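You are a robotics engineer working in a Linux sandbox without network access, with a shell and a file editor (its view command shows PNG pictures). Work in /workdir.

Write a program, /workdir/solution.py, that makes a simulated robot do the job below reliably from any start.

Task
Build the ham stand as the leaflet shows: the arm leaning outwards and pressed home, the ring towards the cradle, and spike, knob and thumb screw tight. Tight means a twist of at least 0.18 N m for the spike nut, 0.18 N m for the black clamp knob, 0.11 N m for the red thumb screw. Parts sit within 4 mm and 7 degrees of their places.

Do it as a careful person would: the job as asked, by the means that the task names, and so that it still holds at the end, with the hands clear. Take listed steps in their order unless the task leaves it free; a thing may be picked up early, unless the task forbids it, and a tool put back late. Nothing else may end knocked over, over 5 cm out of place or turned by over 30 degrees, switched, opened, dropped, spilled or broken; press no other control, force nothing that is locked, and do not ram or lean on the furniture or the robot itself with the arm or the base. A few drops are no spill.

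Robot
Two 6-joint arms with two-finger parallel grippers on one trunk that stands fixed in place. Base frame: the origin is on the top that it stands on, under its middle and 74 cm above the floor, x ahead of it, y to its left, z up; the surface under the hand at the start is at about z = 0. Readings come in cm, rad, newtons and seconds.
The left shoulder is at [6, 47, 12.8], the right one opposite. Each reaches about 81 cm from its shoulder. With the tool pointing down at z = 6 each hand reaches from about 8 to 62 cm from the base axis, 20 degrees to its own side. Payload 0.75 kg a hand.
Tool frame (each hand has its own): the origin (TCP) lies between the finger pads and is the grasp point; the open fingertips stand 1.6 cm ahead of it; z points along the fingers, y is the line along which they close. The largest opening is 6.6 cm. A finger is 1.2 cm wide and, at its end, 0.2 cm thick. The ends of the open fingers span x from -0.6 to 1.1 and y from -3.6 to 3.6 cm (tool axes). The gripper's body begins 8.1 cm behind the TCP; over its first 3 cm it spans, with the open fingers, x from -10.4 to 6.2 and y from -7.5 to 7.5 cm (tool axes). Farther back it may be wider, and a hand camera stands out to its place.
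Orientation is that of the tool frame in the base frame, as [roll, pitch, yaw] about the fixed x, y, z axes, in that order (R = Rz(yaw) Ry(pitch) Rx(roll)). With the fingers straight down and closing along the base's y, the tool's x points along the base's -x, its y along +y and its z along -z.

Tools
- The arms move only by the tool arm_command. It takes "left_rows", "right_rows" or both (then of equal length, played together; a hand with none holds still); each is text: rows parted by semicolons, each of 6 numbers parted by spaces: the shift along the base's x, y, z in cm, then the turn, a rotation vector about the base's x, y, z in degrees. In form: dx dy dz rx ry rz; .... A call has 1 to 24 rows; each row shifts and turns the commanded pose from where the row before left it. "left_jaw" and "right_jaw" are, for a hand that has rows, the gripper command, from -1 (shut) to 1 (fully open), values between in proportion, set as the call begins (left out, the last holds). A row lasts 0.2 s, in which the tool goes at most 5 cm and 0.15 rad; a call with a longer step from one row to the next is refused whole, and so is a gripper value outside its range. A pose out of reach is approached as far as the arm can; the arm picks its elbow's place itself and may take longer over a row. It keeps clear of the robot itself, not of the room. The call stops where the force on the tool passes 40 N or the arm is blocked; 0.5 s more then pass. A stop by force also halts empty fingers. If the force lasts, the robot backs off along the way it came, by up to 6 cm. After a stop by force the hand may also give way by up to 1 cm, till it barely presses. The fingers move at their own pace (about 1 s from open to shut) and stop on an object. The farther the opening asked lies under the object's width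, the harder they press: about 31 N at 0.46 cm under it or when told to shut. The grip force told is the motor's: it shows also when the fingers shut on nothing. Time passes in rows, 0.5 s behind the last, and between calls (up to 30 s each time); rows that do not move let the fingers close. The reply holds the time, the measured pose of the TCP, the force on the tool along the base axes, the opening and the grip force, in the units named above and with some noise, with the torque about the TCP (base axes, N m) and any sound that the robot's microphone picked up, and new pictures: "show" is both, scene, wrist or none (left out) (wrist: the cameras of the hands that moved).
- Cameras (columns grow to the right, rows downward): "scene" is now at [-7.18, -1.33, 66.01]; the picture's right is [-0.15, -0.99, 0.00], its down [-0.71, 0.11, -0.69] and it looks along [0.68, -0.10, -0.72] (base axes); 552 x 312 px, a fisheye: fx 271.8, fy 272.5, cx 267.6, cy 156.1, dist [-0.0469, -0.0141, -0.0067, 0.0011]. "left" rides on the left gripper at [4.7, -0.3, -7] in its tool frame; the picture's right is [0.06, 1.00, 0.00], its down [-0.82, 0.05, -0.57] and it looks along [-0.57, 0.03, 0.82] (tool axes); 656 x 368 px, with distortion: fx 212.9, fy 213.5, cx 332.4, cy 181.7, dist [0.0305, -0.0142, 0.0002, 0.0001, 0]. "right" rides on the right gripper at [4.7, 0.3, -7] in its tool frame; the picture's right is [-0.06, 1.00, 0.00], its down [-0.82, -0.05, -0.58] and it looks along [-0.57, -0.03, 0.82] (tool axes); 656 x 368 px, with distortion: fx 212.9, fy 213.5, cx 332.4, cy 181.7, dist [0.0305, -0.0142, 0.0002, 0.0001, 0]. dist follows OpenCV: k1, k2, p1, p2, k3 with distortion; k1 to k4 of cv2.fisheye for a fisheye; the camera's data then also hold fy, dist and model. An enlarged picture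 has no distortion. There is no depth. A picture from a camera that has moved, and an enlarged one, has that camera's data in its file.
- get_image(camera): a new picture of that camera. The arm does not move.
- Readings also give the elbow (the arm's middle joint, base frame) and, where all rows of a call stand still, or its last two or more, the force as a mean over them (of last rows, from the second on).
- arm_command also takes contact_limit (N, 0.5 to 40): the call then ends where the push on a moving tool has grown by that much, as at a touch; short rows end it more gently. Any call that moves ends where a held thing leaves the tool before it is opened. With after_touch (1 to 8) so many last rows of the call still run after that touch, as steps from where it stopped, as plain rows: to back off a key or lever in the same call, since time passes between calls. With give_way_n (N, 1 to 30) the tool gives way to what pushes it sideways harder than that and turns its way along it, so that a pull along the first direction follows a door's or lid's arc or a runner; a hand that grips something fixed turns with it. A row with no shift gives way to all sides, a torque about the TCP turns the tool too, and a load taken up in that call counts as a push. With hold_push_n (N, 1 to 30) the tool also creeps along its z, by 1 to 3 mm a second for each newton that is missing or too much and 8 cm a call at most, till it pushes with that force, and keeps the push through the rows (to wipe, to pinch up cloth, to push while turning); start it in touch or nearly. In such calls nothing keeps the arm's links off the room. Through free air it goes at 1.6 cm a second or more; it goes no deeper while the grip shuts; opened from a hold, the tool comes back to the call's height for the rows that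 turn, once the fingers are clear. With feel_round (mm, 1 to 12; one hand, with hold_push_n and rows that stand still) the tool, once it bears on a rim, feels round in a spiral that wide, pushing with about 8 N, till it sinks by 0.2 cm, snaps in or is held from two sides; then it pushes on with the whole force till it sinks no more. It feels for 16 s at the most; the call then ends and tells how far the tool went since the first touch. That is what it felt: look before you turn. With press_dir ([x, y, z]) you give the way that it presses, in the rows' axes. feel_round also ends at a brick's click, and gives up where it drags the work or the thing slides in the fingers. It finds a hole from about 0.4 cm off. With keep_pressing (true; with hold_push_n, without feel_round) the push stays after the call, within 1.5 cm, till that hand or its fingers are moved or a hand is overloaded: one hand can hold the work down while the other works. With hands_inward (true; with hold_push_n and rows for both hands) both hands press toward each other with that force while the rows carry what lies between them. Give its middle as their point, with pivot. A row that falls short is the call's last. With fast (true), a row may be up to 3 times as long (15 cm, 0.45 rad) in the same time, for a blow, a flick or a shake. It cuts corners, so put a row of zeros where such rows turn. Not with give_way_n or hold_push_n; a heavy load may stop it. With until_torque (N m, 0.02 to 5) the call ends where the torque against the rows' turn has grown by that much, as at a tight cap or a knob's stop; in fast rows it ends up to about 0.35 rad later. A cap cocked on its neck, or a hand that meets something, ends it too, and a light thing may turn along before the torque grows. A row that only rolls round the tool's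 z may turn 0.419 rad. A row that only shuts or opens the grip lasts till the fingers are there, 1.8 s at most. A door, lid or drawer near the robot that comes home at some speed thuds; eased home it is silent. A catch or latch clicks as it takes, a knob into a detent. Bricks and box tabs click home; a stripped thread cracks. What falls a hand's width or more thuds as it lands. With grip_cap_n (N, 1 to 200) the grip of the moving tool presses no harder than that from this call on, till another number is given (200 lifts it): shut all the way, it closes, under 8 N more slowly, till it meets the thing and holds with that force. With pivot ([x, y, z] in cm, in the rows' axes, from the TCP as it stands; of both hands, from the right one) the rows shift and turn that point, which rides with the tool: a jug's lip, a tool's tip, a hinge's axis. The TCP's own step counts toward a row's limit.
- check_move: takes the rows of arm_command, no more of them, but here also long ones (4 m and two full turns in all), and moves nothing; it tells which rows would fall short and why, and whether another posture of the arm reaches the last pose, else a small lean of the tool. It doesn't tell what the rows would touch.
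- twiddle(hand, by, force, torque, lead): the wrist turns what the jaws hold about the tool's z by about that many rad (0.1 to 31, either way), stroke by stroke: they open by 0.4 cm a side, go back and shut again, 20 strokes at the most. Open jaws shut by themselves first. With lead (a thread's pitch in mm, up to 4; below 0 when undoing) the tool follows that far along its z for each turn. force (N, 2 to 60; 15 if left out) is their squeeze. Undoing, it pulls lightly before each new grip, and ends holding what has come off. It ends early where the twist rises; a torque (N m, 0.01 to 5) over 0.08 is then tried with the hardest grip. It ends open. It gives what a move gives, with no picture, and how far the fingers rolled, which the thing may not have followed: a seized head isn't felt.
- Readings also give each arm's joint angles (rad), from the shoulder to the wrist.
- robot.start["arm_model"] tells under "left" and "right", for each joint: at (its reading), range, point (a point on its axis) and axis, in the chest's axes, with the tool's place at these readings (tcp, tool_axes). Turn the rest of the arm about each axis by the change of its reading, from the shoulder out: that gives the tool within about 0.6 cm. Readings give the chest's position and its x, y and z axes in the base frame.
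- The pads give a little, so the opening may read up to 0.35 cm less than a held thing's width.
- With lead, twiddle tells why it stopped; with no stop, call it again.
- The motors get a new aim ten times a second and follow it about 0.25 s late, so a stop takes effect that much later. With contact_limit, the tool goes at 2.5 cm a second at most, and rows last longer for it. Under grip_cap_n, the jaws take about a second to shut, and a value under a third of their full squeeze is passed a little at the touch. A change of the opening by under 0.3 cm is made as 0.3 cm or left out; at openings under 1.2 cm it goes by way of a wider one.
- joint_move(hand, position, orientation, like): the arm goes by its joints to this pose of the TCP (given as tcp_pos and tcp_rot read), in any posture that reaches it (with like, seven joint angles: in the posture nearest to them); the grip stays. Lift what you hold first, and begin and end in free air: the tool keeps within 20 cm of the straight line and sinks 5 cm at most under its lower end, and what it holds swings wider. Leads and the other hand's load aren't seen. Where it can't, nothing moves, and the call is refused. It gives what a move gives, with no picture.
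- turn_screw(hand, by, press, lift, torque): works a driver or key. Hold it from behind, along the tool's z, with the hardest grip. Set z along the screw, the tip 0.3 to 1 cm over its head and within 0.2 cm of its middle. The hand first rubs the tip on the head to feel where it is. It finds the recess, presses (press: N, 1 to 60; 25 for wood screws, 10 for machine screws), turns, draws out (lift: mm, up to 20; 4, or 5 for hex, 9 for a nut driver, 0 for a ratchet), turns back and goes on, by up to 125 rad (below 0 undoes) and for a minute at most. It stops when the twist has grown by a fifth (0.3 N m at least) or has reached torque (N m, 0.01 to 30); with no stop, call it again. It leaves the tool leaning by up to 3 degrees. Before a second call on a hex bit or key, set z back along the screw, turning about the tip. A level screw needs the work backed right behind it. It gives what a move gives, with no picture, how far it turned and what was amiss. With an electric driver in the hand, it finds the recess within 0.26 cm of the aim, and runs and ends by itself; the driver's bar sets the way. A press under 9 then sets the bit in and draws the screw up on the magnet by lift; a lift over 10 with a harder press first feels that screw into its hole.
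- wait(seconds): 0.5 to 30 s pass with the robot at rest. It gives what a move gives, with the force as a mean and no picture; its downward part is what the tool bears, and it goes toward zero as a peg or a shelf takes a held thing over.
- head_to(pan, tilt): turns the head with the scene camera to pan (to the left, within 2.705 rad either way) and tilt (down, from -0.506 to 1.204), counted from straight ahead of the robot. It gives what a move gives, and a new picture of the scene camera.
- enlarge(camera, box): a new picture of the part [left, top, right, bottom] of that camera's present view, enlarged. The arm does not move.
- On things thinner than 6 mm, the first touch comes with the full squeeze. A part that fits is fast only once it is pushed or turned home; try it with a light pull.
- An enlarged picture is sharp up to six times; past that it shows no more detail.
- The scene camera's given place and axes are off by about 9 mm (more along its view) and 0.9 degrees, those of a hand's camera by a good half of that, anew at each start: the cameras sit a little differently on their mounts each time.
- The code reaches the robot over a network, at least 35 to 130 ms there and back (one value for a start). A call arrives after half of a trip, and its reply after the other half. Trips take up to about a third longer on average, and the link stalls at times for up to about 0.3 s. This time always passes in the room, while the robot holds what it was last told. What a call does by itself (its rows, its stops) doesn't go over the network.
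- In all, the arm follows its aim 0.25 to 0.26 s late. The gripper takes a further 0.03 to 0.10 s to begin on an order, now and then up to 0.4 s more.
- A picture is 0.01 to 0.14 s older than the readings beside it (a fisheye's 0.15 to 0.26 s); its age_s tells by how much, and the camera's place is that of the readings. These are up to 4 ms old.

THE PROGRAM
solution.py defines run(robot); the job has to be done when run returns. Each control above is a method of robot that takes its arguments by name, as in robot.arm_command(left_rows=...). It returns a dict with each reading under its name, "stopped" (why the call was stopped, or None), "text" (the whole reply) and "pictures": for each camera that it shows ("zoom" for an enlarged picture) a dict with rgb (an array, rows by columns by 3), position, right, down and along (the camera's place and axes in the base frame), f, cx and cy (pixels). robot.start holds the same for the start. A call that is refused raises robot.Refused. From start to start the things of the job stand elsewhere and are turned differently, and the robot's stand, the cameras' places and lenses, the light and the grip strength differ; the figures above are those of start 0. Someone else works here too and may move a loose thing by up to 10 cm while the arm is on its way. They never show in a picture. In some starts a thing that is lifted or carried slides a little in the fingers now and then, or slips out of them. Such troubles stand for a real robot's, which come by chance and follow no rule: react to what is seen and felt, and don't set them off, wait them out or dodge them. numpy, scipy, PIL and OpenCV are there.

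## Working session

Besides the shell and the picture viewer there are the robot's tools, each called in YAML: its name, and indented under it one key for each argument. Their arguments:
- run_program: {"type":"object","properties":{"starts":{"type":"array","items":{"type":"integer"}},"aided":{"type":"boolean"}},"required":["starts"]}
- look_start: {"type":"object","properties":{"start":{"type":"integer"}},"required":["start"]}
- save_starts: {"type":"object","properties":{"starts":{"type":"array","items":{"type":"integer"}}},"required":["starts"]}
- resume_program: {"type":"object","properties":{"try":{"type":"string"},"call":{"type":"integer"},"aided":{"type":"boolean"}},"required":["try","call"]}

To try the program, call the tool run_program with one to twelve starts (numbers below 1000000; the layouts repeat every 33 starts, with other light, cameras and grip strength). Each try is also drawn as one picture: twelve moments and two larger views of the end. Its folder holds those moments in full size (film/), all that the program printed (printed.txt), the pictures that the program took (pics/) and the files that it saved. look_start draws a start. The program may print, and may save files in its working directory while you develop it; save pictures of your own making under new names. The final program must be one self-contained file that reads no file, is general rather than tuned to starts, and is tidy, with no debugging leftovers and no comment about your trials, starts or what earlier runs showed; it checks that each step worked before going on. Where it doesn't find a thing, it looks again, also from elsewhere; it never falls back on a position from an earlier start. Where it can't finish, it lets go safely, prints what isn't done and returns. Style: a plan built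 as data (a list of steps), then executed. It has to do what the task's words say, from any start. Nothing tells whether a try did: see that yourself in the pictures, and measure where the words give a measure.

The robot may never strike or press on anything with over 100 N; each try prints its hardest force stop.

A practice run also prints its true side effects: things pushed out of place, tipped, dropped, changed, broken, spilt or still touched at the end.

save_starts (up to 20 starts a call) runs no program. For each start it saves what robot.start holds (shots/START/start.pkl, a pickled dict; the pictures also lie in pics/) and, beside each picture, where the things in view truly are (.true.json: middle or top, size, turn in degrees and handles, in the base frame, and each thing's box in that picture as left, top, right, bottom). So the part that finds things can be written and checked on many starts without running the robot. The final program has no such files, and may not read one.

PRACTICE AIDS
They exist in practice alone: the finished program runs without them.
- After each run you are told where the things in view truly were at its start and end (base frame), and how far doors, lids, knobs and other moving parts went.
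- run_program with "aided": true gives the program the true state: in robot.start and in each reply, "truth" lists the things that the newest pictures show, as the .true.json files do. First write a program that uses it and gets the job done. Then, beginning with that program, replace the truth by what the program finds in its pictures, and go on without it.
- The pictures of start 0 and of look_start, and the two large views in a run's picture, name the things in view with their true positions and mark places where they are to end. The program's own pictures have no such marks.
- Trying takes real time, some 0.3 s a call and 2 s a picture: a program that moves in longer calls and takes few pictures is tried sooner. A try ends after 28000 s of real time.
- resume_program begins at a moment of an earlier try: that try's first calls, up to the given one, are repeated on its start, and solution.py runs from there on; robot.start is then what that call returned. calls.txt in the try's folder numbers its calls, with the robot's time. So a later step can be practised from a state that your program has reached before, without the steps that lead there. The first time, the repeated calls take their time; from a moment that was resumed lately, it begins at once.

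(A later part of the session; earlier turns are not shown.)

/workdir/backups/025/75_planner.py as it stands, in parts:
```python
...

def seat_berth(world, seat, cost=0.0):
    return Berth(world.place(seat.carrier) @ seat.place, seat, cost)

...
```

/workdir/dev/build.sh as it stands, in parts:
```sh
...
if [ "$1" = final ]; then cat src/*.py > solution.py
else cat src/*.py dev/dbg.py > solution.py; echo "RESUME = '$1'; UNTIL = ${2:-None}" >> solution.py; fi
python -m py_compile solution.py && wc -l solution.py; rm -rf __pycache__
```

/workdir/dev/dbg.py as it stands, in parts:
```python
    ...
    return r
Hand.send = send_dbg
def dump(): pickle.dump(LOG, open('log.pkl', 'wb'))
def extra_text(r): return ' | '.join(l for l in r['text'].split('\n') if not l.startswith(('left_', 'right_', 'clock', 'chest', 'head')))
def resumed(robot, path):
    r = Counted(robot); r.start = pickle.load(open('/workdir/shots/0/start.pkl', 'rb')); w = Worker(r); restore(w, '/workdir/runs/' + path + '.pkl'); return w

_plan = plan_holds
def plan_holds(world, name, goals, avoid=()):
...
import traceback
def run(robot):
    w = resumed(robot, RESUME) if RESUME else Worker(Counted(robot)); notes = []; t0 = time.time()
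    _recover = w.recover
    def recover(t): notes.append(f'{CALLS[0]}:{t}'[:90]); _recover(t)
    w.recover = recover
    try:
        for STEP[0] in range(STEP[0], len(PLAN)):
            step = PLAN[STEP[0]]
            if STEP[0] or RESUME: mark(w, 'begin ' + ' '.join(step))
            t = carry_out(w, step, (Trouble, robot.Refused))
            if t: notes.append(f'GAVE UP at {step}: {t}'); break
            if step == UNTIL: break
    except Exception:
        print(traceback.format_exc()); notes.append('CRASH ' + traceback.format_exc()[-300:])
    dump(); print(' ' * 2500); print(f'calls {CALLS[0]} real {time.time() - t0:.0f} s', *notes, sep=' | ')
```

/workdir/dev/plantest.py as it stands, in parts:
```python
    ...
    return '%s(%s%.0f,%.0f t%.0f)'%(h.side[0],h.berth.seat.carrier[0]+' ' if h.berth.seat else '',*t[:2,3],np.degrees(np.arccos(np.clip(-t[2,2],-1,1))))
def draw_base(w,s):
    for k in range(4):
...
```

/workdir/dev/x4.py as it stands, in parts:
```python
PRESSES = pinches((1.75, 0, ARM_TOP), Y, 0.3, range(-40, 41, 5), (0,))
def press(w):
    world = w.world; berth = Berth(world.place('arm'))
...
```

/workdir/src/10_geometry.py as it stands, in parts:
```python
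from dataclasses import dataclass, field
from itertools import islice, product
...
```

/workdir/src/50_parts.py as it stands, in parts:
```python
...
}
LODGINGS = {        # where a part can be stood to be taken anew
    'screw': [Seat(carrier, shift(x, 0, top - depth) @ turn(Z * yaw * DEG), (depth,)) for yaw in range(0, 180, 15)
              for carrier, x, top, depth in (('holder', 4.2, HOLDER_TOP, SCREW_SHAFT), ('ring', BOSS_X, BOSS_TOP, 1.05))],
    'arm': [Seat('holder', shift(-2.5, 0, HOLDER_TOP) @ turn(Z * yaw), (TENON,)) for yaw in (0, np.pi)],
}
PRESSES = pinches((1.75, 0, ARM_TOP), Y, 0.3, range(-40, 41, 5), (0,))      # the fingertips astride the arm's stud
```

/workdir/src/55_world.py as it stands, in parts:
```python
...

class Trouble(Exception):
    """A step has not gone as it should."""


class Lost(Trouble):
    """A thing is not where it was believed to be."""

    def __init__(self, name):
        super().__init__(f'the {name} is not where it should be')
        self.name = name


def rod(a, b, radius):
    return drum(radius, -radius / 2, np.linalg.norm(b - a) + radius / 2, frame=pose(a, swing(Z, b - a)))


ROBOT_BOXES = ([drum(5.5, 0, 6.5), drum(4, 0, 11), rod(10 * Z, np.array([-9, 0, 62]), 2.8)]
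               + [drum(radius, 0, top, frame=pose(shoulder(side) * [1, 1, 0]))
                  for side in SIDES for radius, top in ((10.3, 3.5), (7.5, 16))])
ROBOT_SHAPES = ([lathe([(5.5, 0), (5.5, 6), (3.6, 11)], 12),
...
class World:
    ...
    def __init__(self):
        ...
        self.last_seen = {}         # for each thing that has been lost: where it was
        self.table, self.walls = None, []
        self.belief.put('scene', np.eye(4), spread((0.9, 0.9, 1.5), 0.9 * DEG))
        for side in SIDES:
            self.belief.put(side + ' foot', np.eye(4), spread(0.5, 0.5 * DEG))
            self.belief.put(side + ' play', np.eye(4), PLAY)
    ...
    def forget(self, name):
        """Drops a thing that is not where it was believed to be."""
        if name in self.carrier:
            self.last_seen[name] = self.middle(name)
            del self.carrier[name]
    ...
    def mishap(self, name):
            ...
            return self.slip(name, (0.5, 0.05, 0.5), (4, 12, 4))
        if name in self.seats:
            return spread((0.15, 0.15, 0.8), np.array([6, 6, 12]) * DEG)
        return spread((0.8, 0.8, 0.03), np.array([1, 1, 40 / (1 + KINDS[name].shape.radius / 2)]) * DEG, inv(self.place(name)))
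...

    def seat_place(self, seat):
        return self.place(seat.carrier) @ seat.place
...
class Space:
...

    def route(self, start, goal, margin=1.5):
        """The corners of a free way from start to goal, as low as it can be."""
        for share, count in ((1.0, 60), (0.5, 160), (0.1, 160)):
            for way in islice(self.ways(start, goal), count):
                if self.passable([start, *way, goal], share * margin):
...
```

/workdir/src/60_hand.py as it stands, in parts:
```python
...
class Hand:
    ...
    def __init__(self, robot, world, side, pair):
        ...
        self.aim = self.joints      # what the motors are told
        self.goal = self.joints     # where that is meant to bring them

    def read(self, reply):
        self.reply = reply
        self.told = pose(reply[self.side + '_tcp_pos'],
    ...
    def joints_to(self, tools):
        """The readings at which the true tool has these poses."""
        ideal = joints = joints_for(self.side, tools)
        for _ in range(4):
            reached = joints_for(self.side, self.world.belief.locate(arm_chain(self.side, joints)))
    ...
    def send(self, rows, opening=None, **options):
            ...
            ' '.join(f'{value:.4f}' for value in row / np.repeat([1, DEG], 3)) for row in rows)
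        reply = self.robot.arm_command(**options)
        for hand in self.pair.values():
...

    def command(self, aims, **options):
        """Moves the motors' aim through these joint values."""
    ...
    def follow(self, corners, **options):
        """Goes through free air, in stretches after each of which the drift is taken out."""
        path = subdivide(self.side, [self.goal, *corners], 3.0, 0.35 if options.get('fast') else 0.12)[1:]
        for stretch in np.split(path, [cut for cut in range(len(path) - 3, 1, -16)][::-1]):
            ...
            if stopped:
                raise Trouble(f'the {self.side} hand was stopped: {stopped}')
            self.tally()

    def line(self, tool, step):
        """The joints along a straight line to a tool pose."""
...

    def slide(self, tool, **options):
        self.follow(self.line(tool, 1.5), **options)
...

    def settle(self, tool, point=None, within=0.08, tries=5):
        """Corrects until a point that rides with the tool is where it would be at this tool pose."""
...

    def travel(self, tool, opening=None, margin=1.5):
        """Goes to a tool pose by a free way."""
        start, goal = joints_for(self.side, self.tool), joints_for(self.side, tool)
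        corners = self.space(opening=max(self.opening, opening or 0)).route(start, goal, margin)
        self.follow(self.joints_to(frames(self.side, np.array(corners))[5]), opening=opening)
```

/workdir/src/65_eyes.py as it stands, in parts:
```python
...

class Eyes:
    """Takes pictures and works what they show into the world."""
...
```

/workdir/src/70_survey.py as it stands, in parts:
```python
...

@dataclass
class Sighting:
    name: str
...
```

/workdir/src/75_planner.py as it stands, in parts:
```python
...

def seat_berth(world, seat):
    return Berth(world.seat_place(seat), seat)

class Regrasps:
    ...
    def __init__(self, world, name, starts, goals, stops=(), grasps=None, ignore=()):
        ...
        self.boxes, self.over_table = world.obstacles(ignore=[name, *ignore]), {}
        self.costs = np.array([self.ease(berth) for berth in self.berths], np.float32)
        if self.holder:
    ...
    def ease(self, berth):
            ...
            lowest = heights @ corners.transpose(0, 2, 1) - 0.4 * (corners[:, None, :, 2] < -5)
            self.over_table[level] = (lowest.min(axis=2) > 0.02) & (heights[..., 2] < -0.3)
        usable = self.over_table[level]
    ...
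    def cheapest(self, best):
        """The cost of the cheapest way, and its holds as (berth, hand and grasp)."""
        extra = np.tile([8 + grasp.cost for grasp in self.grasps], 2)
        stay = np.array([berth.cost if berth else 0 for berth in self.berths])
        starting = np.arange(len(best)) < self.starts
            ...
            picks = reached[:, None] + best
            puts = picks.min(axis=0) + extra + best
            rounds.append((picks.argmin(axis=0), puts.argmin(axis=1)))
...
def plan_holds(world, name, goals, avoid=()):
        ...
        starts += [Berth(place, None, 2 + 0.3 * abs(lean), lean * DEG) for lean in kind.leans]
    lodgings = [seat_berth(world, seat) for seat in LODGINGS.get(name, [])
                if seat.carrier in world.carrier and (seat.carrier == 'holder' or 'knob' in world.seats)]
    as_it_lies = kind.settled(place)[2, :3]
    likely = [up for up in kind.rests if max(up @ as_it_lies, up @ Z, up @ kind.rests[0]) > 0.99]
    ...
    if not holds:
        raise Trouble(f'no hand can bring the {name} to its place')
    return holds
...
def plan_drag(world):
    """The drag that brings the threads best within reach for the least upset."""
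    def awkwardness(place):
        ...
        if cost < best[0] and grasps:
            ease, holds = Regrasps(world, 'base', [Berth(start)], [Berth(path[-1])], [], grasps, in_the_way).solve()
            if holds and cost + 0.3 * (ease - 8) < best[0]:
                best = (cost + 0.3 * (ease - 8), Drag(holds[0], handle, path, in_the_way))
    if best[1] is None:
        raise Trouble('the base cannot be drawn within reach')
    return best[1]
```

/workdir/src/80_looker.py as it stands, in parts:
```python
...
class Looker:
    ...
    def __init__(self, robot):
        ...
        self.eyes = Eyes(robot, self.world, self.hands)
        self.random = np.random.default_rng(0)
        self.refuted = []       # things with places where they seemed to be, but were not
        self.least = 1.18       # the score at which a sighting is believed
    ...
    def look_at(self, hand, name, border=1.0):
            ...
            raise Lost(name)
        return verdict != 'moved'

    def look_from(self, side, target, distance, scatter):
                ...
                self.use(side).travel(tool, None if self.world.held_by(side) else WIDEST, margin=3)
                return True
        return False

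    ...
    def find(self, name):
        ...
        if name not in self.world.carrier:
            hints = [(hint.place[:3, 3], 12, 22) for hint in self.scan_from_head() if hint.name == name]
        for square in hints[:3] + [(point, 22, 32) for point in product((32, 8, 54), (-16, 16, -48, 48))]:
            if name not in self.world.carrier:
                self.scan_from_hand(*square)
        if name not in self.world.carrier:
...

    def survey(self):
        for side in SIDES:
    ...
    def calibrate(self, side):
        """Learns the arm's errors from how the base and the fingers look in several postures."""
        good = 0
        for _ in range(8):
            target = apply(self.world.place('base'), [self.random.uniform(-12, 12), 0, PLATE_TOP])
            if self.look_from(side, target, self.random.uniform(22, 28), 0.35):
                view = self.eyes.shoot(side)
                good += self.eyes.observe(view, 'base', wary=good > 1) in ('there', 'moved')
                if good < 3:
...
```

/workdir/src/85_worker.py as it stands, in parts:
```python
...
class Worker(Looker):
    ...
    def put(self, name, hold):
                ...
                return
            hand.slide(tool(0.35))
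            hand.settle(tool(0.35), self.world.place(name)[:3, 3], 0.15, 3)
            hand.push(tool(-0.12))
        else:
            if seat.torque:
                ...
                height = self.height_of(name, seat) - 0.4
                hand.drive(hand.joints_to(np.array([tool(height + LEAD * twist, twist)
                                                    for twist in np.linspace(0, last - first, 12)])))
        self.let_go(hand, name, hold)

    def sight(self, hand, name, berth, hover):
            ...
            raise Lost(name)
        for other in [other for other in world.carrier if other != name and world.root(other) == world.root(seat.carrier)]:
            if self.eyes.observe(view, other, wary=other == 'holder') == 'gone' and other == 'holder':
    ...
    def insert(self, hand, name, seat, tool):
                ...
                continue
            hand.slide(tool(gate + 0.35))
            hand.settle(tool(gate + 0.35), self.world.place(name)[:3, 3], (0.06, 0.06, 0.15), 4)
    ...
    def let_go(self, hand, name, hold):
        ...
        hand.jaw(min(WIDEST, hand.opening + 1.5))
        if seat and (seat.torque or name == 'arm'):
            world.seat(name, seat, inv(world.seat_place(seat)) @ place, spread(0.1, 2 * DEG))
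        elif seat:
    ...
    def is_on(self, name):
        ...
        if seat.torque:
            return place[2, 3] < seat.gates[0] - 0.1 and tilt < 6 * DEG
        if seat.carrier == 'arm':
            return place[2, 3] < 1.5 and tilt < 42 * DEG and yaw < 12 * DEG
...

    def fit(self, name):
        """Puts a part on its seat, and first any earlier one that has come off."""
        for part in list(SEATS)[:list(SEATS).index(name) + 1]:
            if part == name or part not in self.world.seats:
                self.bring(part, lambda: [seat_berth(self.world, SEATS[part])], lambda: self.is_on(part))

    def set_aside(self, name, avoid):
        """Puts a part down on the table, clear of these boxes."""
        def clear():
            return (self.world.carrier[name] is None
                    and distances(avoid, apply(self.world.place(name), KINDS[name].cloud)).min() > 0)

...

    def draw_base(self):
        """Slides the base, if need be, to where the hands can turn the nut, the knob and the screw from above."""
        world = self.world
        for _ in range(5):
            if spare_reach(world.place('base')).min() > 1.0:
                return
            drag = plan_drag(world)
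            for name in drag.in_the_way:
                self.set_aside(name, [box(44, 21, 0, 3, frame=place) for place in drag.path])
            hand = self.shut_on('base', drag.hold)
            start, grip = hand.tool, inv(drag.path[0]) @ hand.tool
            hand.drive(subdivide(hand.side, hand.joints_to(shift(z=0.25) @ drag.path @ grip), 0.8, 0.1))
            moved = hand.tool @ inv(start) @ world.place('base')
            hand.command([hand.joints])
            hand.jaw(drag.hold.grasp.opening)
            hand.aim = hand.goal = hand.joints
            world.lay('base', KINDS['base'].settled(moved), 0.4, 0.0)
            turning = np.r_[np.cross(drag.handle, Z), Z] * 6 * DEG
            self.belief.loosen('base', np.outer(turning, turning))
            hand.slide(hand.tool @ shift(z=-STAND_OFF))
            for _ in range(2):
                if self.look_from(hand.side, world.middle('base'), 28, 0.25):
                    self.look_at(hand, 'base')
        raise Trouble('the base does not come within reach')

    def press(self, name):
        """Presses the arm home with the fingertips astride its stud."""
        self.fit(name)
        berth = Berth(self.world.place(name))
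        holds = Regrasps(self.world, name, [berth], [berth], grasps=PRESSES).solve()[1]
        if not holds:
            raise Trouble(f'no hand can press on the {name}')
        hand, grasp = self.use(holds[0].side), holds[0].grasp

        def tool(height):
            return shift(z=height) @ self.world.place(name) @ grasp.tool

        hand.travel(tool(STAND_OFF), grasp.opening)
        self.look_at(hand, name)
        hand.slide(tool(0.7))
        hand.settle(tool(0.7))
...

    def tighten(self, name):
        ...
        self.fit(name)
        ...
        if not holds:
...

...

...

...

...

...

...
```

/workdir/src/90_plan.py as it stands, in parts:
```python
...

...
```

```bash
cd /workdir && python3 - <<'E'
exec(open('/workdir/dev/ed.py').read())
# ---- hand
sub('60',"""        self.goal = self.joints     # where that is meant to bring them
""","""        self.goal = self.joints     # where that is meant to bring them
        self.bias = np.zeros(6)     # what an aim that is set outright has been found to lack
        self.before, self.heading = self.joints, np.zeros((1, 6))
""")
between('60',"        reply = self.robot.arm_command(**options)","    def command",'''        return self.heed(self.robot.arm_command(**options), 'hold_push_n' in options)

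    def heed(self, reply, yielded=False):
        for hand in self.pair.values():
            hand.read(reply)
            if reply['stopped'] or hand is self and yielded:
                hand.aim = hand.goal = hand.joints
        held = self.world.held_by(self.side)
        if held and 'left the tool' in (reply['stopped'] or ''):
            self.world.forget(held)
            raise Trouble(f'the {held} has slipped out of the fingers')
        return reply['stopped']

''')
between('60',"    def line(self","    def slide",'''    def leant(self, tool):
        """A tool pose, leant towards the shoulder as far as it takes to bring it within reach."""
        origin = self.world.belief.locate([pose(shoulder(self.side)), self.side + ' foot'])[:3, 3]
        for _ in range(50):
            wrist = apply(tool, -WRIST * Z)
            if np.linalg.norm(wrist - origin) < UPPER_ARM + FOREARM - 0.4:
                return tool
            tool = nudge(tool, np.r_[0, 0, 0, 0.01 * unit(np.cross(wrist - tool[:3, 3], origin - wrist))])
        raise Trouble(f'the {self.side} hand cannot reach so far')

    def line(self, tool, step):
        """The joints along a straight line to a tool pose."""
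        start = self.world.belief.locate(arm_chain(self.side, self.goal))
        twist = gap(tool, start)
        count = int(max(np.linalg.norm(twist[:3]) / step, np.linalg.norm(twist[3:]) / 0.1)) + 1
        path = self.joints_to([nudge(start, twist * share) for share in np.linspace(0, 1, count + 1)[1:]])
        if np.abs(np.diff(path, axis=0, prepend=[self.goal])).max() > 0.7:
            raise Trouble(f'the {self.side} hand cannot follow a straight line here')
        return path

''')
sub('60',"        ideal = joints = joints_for(self.side, tools)\n","        ideal = joints = joints_for(self.side, np.array([self.leant(tool) for tool in tools]))\n")
between('60',"    def settle(self","    def jaw",'''    def hop(self, joints):
        """A short move through free air. It sets the motors' aim outright, which is truer than shifting it."""
        way = np.sign(joints - self.joints) * (np.abs(joints - self.joints) * LEVERS > 0.03)
        aim = joints + dead_band(self.side, joints) * way
        told = frames(self.side, aim + self.bias - sag(self.side, aim))[5]
        stopped = self.heed(self.robot.joint_move(
            hand=self.side, position=told[:3, 3].tolist(), like=self.reply[self.side + '_joint angles'],
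            orientation=Rotation.from_matrix(told[:3, :3]).as_euler('xyz').tolist()))
        if stopped:
            raise Bump(self.side, stopped)
        lack = 0.4 * np.clip(joints - self.joints, -0.012, 0.012) * np.abs(way)
        self.bias, self.aim, self.goal = np.clip(self.bias + lack, -0.015, 0.015), aim - lack, self.joints

    def settle(self, tool, point=None, within=0.08, tries=5):
        """Corrects until a point that rides with the tool is where it would be at this tool pose."""
        point = tool[:3, 3] if point is None else point
        for _ in range(tries):
            miss = apply(self.tool @ inv(tool), point) - point
            if np.all(np.abs(miss) < within) and np.linalg.norm(gap(tool, self.tool)[3:]) < 1.0 * DEG:
                break
            path = self.line(tool, 1.5)
            if len(path) == 1 and leeway(path[0]) > -0.05:
                self.hop(path[0])
            else:
                self.follow(path)

''')
between('60',"    def travel(self",None,'''    def travel(self, tool, opening=None, margin=1.5):
        """Goes to a tool pose by a free way. The fingers take the new opening as soon as there is room for it."""
        start, goal = joints_for(self.side, self.tool), joints_for(self.side, tool)
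        wide, final = self.space(opening=max(self.opening, opening or 0)), self.space(opening=opening)
        path = subdivide(self.side, [start, *wide.route(start, goal, margin, self.world.wary)], 3.0, 0.12)
        clear = next((index for index, joints in enumerate(path) if not opening or final.room(joints) > 0.8), len(path) - 1)
        path = self.joints_to(frames(self.side, path)[5])
        self.follow(path[1:clear + 1])
        self.follow(path[clear + 1:], opening=opening)
        if opening and abs(self.opening - opening) > 0.35:
            self.jaw(opening)
''')
sub('60',"raise Trouble(f'the {self.side} hand was stopped: {stopped}')","raise Bump(self.side, stopped)",
"[self.goal, *corners], 3.0, 0.35 if options.get('fast') else 0.12)","[self.goal, *corners], 3.3, 0.35 if options.get('fast') else 0.13)")
# ---- world
between('55',"class Trouble","def rod",'''class Trouble(Exception):
    """A step has not gone as it should. The named thing, if any, has to be looked at anew."""

    def __init__(self, text, name=None):
        super().__init__(text)
        self.name = name


class Lost(Trouble):
    def __init__(self, name):
        super().__init__(f'the {name} is not where it should be', name)


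class Bump(Trouble):
    def __init__(self, side, reason):
        super().__init__(f'the {side} hand was stopped: {reason}')


''')
sub('55',"""        self.table, self.walls = None, []
""","""        self.table, self.walls = None, []
        self.wary = False           # the step in hand has gone wrong before, so other ways are to be tried
        self.random = np.random.default_rng(0)
""",'''        """Drops a thing that is not where it was believed to be."""
        if name in self.carrier:
''','''        """Drops a thing that is not where it was believed to be, and all that rides on it."""
        if name in self.carrier:
            for rider in [rider for rider, carrier in self.carrier.items() if carrier == name]:
                self.forget(rider)
''',"""        if name in self.seats:
            return spread((0.15,""","""        if name in self.seats and self.seats[name].torque:
            return spread((0.06, 0.06, 0.5), np.array([2, 2, 20]) * DEG)
        if name in self.seats:
            return spread((0.15,""","""    def seat_place(self""",'''    def thread(self, name, place):
        """Notes that a part stands on its thread, about as high and as far turned as in this pose."""
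        place = inv(self.seat_place(SEATS[name])) @ place
        self.seat(name, SEATS[name], shift(z=place[2, 3]) @ turn(Z * heading(place[:3, 0])),
                  spread((0.03, 0.03, 0.1), np.array([1.5, 1.5, 4]) * DEG))

    def seat_place(self''',
"def route(self, start, goal, margin=1.5):","def route(self, start, goal, margin, high):",
'as low as it can be."""','as low as it can be unless it is to be high."""',
"islice(self.ways(start, goal), count)","islice(self.ways(start, goal), 3 * (high and share == 1), count)")
# ---- parts
between('50',"LODGINGS = ","PRESSES",'''LODGINGS = {        # where a part can be stood to be taken anew
    'screw': [Seat('holder', shift(4.2, 0, HOLDER_TOP - SCREW_SHAFT) @ turn(Z * yaw * DEG), (SCREW_SHAFT,))
              for yaw in range(0, 180, 15)],
    'arm': [Seat('holder', shift(-2.5, 0, HOLDER_TOP) @ turn(Z * yaw), (TENON,)) for yaw in (0, np.pi)],
}
INLETS = {          # where a threaded part stays by itself before it is screwed in
    'screw': [Seat('ring', shift(BOSS_X, 0, BOSS_TOP - 1.05) @ turn(Z * yaw * DEG), (1.05,)) for yaw in range(0, 180, 15)],
}
''')
# ---- planner
sub('75',"""        self.costs = np.array([self.ease""","""        self.extra = np.tile([8 + grasp.cost for grasp in self.grasps], 2)
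        self.extra += world.random.uniform(0, 5 * world.wary, len(self.extra))
        self.costs = np.array([self.ease""",
"        extra = np.tile([8 + grasp.cost for grasp in self.grasps], 2)\n        stay","        stay",
"picks.min(axis=0) + extra + best","picks.min(axis=0) + self.extra + best",
"""            self.over_table[level] =""","""            lowest[-1] += 0.35 * bool(self.holder)
            self.over_table[level] =""",
"""    lodgings = [seat_berth(world, seat) for seat in LODGINGS.get(name, [])
                if seat.carrier in world.carrier and (seat.carrier == 'holder' or 'knob' in world.seats)]
""","""    lodgings = [seat_berth(world, seat) for seat in LODGINGS.get(name, []) if seat.carrier in world.carrier]
""","to its place')","to its place', name)",
"def seat_berth(world, seat):\n    return Berth(world.seat_place(seat), seat)","def seat_berth(world, seat, cost=0.0):\n    return Berth(world.seat_place(seat), seat, cost)",
"""            ease, holds = Regrasps(world, 'base', [Berth(start)], [Berth(path[-1])], [], grasps, in_the_way).solve()
""","""            regrasps = Regrasps(world, 'base', [Berth(start)], [Berth(path[-1])], [], grasps, in_the_way)
            for index, side in enumerate(SIDES):
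                lag = abs(pan_lag(side, apply(start, handle), way)) * np.linalg.norm(apply(start, handle) - shoulder(side))
                regrasps.costs[0, index] += 8 * max(0.0, lag - 2.5) ** 2
            ease, holds = regrasps.solve()
""","""    if best[1] is None:
        raise Trouble('the base cannot be drawn within reach')
""","",'for the least upset."""','for the least upset, or None if none is worth it."""',
"""@dataclass
class Drag:""",'''def pan_lag(side, point, way):
    """How far the base's friction holds the arm's soft first joint back."""
    return 0.002 * np.cross(point - shoulder(side), unit(way))[2]


@dataclass
class Drag:''')
s=open('src/80_looker.py').read().replace("        self.random = np.random.default_rng(0)\n","").replace("self.random","self.world.random");open('src/80_looker.py','w').write(s)
sub('80',"""    def survey(self):""",'''    def confirm(self, name, cameras):
        """Looks at a thing and all that bears it, with one camera after the other till it is seen. True if it is."""
        world = self.world
        for camera in cameras:
            if camera == 'scene':
                self.park()
            elif not self.look_from(camera, world.middle(name), 22, 0.4):
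                continue
            for link in world.chain(name):
                view = self.eyes.shoot(camera, apply(world.place(link), KINDS[link].hull), 3)
                if self.eyes.observe(view, link, wary=True) in SEEN and link == name:
                    return True
        return False

    def survey(self):''',"in ('there', 'moved')","in SEEN")
sub('65',"class Eyes:","SEEN = ('there', 'moved')\n\n\nclass Eyes:")
# ---- worker
sub('85',"""            hand.slide(tool(0.35))
            hand.settle(tool(0.35), self.world.place(name)[:3, 3], 0.15, 3)
            hand.push(tool(-0.12))
""","""            floor = max(0.0, -apply(tool(0), hand_corners(hand.opening))[:, 2].min())
            hand.slide(tool(floor + 0.45))
            hand.settle(tool(floor + 0.35), self.world.place(name)[:3, 3], 0.15, 3)
            hand.push(tool(floor - 0.12))
""","""                hand.drive(hand.joints_to(np.array([tool(height + LEAD * twist, twist)
                                                    for twist in np.linspace(0, last - first, 12)])))
""","""                hand.drive(hand.joints_to([tool(height + LEAD * twist, twist) for twist in np.linspace(0, last - first, 12)]))
""","hand.slide(tool(gate + 0.35))","hand.slide(tool(gate + 0.5))",
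"""        if seat and (seat.torque or name == 'arm'):
""","""        if seat and seat.carrier != 'holder' and SEATS[name].torque:
            world.thread(name, place)
        elif seat and name == 'arm':
""","""            return place[2, 3] < seat.gates[0] - 0.1 and tilt < 6 * DEG
""","""            return True
""")
between('85',"        for other in [other for other in world.carrier if other != name and world.root","        return verdict != 'moved'",
'''        verdicts = {other: self.eyes.observe(view, other, wary=other == 'holder') for other in world.carrier
                    if world.root(other) == world.root(seat.carrier)}
        signs = {sign for other, sign in verdicts.items() if seat.carrier in world.chain(other)}
        if 'gone' in signs and not signs & set(SEEN):
            raise Lost(seat.carrier)
''')
between('85',"    def fit(self","    def set_aside",'''    def fit(self, name):
        """Puts a part on its seat."""
        def berths():
            return [seat_berth(self.world, SEATS[name])] + [seat_berth(self.world, seat, 2) for seat in INLETS.get(name, [])]

        self.bring(name, berths, lambda: self.is_on(name))

''')
between('85',"    def draw_base","    def press",'''    def draw_base(self):
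        """Slides the base, if need be, to where the hands can turn the nut, the knob and the screw from above."""
        for _ in range(5):
            drag = spare_reach(self.world.place('base')).min() < 1.0 and plan_drag(self.world)
            if not drag:
                break
            for name in drag.in_the_way:
                self.set_aside(name, [box(44, 21, 0, 3, frame=place) for place in drag.path])
            self.pull(drag)
        if spare_reach(self.world.place('base')).min() < -1.5:
            raise Trouble('the base does not come within reach')

    def pull(self, drag):
        """Drags the base. Its friction and the arm's may set off the force stop; then the hand pulls on from there."""
        world, hand = self.world, self.shut_on('base', drag.hold)
        start, tools = hand.tool, shift(z=0.25) @ drag.path @ inv(drag.path[0]) @ hand.tool
        way = tools[-1, :3, 3] - tools[0, :3, 3]
        for _ in range(8):
            here = hand.tool[:3, 3]
            ahead = [tool for tool in tools if (tool[:3, 3] - here) @ unit(way) > 1.0]
            if not ahead or hand.opening < drag.hold.grasp.width - 0.5:
                break
            path = hand.joints_to([shift(z=tools[0, 2, 3] - here[2]) @ hand.tool] + ahead)
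            path[:, 0] += pan_lag(hand.side, here, way)
            if not hand.drive(subdivide(hand.side, [hand.joints, *path], 0.5, 0.1)[1:]):
                break
            if np.linalg.norm(hand.tool[:3, 3] - here) < 0.5:
                break
        moved = hand.tool @ inv(start) @ world.place('base')
        hand.command([hand.joints])
        hand.jaw(drag.hold.grasp.opening)
        hand.aim = hand.goal = hand.joints
        world.lay('base', KINDS['base'].settled(moved), 0.6, 0.0)
        turning = np.r_[np.cross(drag.handle, Z), Z] * 6 * DEG
        self.belief.loosen('base', np.outer(turning, turning))
        hand.slide(hand.tool @ shift(z=-STAND_OFF))
        for _ in range(2):
            if self.look_from(hand.side, world.middle('base'), 28, 0.25):
                self.look_at(hand, 'base')

''')
sub('85','''stud."""
        self.fit(name)
''','''stud."""
''')
between('85',"    def tighten","    def note",'''    def tighten(self, name):
        """Screws a part down stroke by stroke. Whenever it resists, it is taken anew and drawn up."""
        world, seat, kind = self.world, SEATS[name], KINDS[name]
        berth = Berth(world.seat_place(seat) @ shift(z=self.height_of(name, seat)), seat)
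        holds = Regrasps(world, name, [berth], [berth]).solve()[1]
        if not holds:
            raise Trouble(f'no hand can turn the {name}', name)
        hand, grasp = self.use(holds[0].side), next(grasp for grasp in kind.grasps if grasp.square)
        first, last = self.stroke(hand, name, grasp)
        opening, period = grasp.width + 0.9, 1e-3 if kind.round else 2 * np.pi / kind.turns

        def tool(twist, lift=0.0):
            return world.seat_place(seat) @ shift(z=self.height_of(name, seat) + lift) @ turn(Z * twist) @ grasp.tool

        def arc(start, end, lead=0.0):
            twists = np.linspace(start, end, 2 + int(abs(end - start) / 0.28))[1:]
            return hand.joints_to([tool(twist, lead * (twist - start)) for twist in twists])

        def twist_now():
            yaw = heading((inv(world.seat_place(seat)) @ hand.tool @ inv(grasp.tool))[:3, 0])
            return (first + last) / 2 + wrap(yaw - (first + last) / 2)

        def grip_twist():
            return first - (first + 0.1 - heading(self.belief.poses[name][:3, 0])) % period + 0.1 * (not kind.round)

        hand.travel(tool(grip_twist(), STAND_OFF), opening)
        self.look_at(hand, name)
        hand.slide(tool(grip_twist(), 0.5))
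        turned, unseen, snug, spare, twist = 0.0, 0.0, False, 0.09, 0.0
        for _ in range(90):
            start, slipped, twist = grip_twist(), False, 0.0
            hand.settle(tool(start), within=(0.08, 0.08, 0.12), tries=4)
            hand.jaw(0, grip_cap_n=200 if snug else 340 * seat.torque / grasp.width)
            op = hand.opening
            if abs(hand.opening - grasp.width + 0.05) > 0.25:
                slipped = True
            elif snug:
                twist = self.draw_up(hand, seat.torque, start - last)
                snug = twist > 0.15
            else:
                snug = bool(hand.drive(arc(start, last, LEAD), until_torque=0.12)) or hand.twist() > 0.14
            angle = start - twist_now()
            print('  stroke %.2f' % angle, 'h %.2f' % self.height_of(name, seat), 'T %.2f' % hand.twist(), 'op', op, hand.opening, snug,
                  gap(hand.tool, tool(twist_now()))[:3])
            hand.jaw(opening, grip_cap_n=200)
            hand.tally()
            self.belief.poses[name] = self.belief.poses[name] @ shift(z=-LEAD * angle) @ turn(-Z * angle)
            self.belief.loosen(name, spread((0, 0, 0.5 * LEAD * angle), (0, 0, 0.03)))
            turned, unseen = turned + angle, unseen + angle
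            if twist > seat.torque + spare or turned * LEAD > seat.gates[0] + 0.5:
                break
            spare = max(0.045, spare - 0.015 * (twist > seat.torque))
            hand.follow(arc(twist_now(), grip_twist()), fast=True)
            if unseen > 12 or snug or slipped:
                unseen = 0.0
                self.look_at(hand, name)
        hand.slide(shift(z=STAND_OFF) @ hand.tool)
        tight = twist > seat.torque + spare
        if tight and seat.carrier == 'arm':
            for other in ('ring', 'washer'):
                world.seat(other, SEATS[other])
            self.look_at(hand, 'ring')
        world.thread(name, world.place(name))
        self.look_at(hand, name)
        print(name, world.off_seat(name) / np.repeat([1, DEG], 3))
        if not tight or self.height_of(name, seat) > 0.3:
            raise Trouble(f'the {name} is not tight on its seat')

    def draw_up(self, hand, torque, arc):
        """Turns on in small steps, by the arc at most. Returns the twist that the part has borne."""
        twists, opening, start, end = [0.0, 0.0], hand.opening, hand.tool, hand.aim[5] + min(arc, 0.7)
        while hand.aim[5] < end and len(twists) < 30:
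            hand.command([hand.aim + (0.035 if twists[-1] < 0.12 else 0.02) * np.eye(6)[5]])
            if hand.opening < opening - 0.15 or np.linalg.norm(gap(hand.tool, start)[:2]) > 0.5:
                break
            twists.append(hand.twist())
            if np.mean(twists[-2:]) > 1.3 * torque + 0.09 or len(twists) > 10 and np.median(twists[-5:]) < 0.12:
                break
        print('   twists', np.round(twists[2:], 2))
        return np.convolve(twists, [0.5, 0.5], 'valid').max()

''')
between('85',"    def recover",None,'''    def recover(self, trouble, count):
        """Makes sure of what a trouble has put in doubt. It is the count-th of its step."""
        world, name = self.world, getattr(trouble, 'name', None)
        held = [name for name, carrier in world.carrier.items() if carrier in SIDES]
        if name in held:
            self.empty_hands()
        elif name in world.seats or name in world.carrier.values() and name:
            self.belief.loosen(world.root(name), world.mishap(world.root(name)))
            for link in world.chain(name)[::-1]:
                if self.confirm(link, [nearer(world.middle(link))] * 3) or link == 'base':
                    break
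                world.forget(link)
        elif name:
            world.forget(name)
        elif isinstance(trouble, Bump) and count > 1:
            for loose in [loose for loose in SEATS if world.carrier.get(loose, '') is None]:
                if not self.confirm(loose, ['scene']):
                    world.forget(loose)
        elif held and count % 3 == 0:
            self.set_aside(held[0], [])

    def inspect(self):
        """Makes sure that every part is in its place, and leaves the hands clear."""
        world = self.world
        for name in (name for name, seat in SEATS.items() if seat.torque):
            if not self.confirm(name, ['scene', nearer(world.middle(name))]):
                raise Lost(name)
        self.park()
        for name in SEATS:
            print('inspect', name, self.world.off_seat(name) / np.repeat([1, DEG], 3))
            place = inv(SEATS[name].place) @ self.belief.poses[name]
            if np.linalg.norm(place[:3, 3]) > 0.4 or angle_between(place[:3, 2], Z) > 7 * DEG:
                raise Trouble(f'the {name} is not in its place', name)
''')
sub('85',"""                    and distances(avoid, apply(self.world.place(name), KINDS[name].cloud)).min() > 0)""",
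"""                    and distances([TABLE, *avoid], apply(self.world.place(name), KINDS[name].cloud))[1:].min(initial=1) > 0)""")
between('90',"ATTEMPTS = 7",None,'''ATTEMPTS = 7        # for each step


def attempt(robot, action, *arguments):
    """Runs an action. Returns what stood in its way, if anything did."""
    try:
        action(*arguments)
    except (Trouble, robot.Refused, np.linalg.LinAlgError) as trouble:
        print(f'{action.__name__}: {trouble}')
        return trouble
    return None


def carry_out(robot, worker, done):
    """Works through the plan, and goes back in it for a part that has come off. Returns the steps left undone."""
    world, failures, trouble = worker.world, Counter(), None
    while True:
        done -= {step for step in done if step[-1] in SEATS and world.seats.get(step[-1]) is not SEATS[step[-1]]}
        if set(KINDS) - set(world.carrier) - {'leaflet'}:
            done.discard(('find_all',))
        steps = [step for step in PLAN if step not in done]
        if not steps or failures[steps[0]] >= ATTEMPTS:
            return steps
        step = steps[0]
        world.wary = failures[step] > 0
        if trouble:
            trouble = attempt(robot, worker.recover, trouble, failures[step])
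        else:
            trouble = attempt(robot, getattr(worker, step[0]), *step[1:])
            if not trouble:
                done.add(step)
        failures[step] += bool(trouble)


def run(robot):
    worker = Worker(robot)
    undone = carry_out(robot, worker, set())
    if undone:
        for action in (worker.empty_hands, worker.park):
            if attempt(robot, action):
                attempt(robot, action)
        print('Not done:', ', '.join(' '.join(step) for step in undone))
    else:
        print('The ham stand is built.')
''')
sub('80','''postures."""
        good = 0
''','''postures."""
        if 'base' not in self.world.carrier:
            self.find('base')
        good = 0
''',"""        self.scan_from_head()
        if 'base' not in self.world.carrier:
            self.find('base')
""","""        self.scan_from_head()
""")
sub('10',"from dataclasses","from collections import Counter\nfrom dataclasses")
# ---- dbg
between('dev/dbg.py',"def run(robot):",None,'''def run(robot):
    global attempt
    w = resumed(robot, RESUME) if RESUME else Worker(Counted(robot)); notes = []; t0 = time.time(); _attempt = attempt
    if UNTIL: del PLAN[PLAN.index(UNTIL) + 1:]
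    def attempt(robot, action, *a):
        step = (action.__name__, *a)
        if step[0] != 'recover' and step in PLAN:
            STEP[0] = PLAN.index(step)
            if STEP[0]: mark(w, 'begin ' + ' '.join(step))
        t = _attempt(robot, action, *a)
        if t: notes.append(f'{CALLS[0]}:{t}'.replace('the ', '')[:60])
        return t
    try:
        left = carry_out(robot, w, set(PLAN[:STEP[0]]))
        if left: notes.insert(0, f'GAVE UP at {left[0]}')
    except Exception:
        print(traceback.format_exc()); notes.insert(0, 'CRASH ' + traceback.format_exc()[-200:])
    dump(); print(' ' * 2500); print(f'calls {CALLS[0]} real {time.time() - t0:.0f} s', *notes[:9], sep=' | ')
''')
sub('dev/dbg.py',"Hand.send = send_dbg","""Hand.send = send_dbg
_hop = Hand.hop
def hop_dbg(self, joints):
    before = dict(q0=self.joints, aim0=self.aim); t0 = self.told; _hop(self, joints); p = self.reply; s = self.side; want = frames(s, joints)[5]
    LOG.append(dict(before, n=CALLS[0], side=s, rows=np.array([gap(want, t0)]), opening=None, o={'hop': (gap(self.told, want)[:3] * 10).round(1)}, q=self.joints, goal=joints, told=self.told, stopped=None,
                    held=self.world.held_by(s), w=np.r_[p[s + '_force'], p[s + '_ft_torque']], op=self.opening, bias=self.bias, clock=p['clock']))
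Hand.hop = hop_dbg""")
E
grep -n "def distances" -A12 src/*.py | cut -d- -f3- | head -14; head -14 src/10_geometry.py; python3 -c "
import pickle;m=pickle.load(open('shots/0/start.pkl','rb'))['arm_model']['left'];print([j['range'] for j in m['joints']])"
```

```text
src/20_mesh.py:104:def distances(boxes, points):
    """From each box to each point; below zero inside."""
    places, halves, radii = (np.array(column) for column in zip(*boxes))
    local = np.abs((points - places[:, None, :3, 3]) @ places[:, :3, :3]) - halves[:, None]
    flat = local[..., :2] + radii[:, None, None]
    side = np.linalg.norm(np.maximum(flat, 0), axis=2) + np.minimum(flat.max(axis=2), 0) - radii[:, None]
    return (np.hypot(np.maximum(side, 0), np.maximum(local[..., 2], 0))
            + np.minimum(np.maximum(side, local[..., 2]), 0))
from collections import Counter
from dataclasses import dataclass, field
from itertools import islice, product

import cv2
import numpy as np
from scipy.spatial.transform import Rotation

# ---------------------------------------------------------------- geometry
# Lengths are in cm and angles in rad. A pose is a 4 x 4 matrix.

X, Y, Z = np.eye(3)
DEG = np.pi / 180
Traceback (most recent call last):
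  File "<string>", line 2, in <module>
    import pickle;m=pickle.load(open('shots/0/start.pkl','rb'))['arm_model']['left'];print([j['range'] for j in m['joints']])
                                                                                                                ~^^^^^^^^^^
KeyError: 'joints'
```

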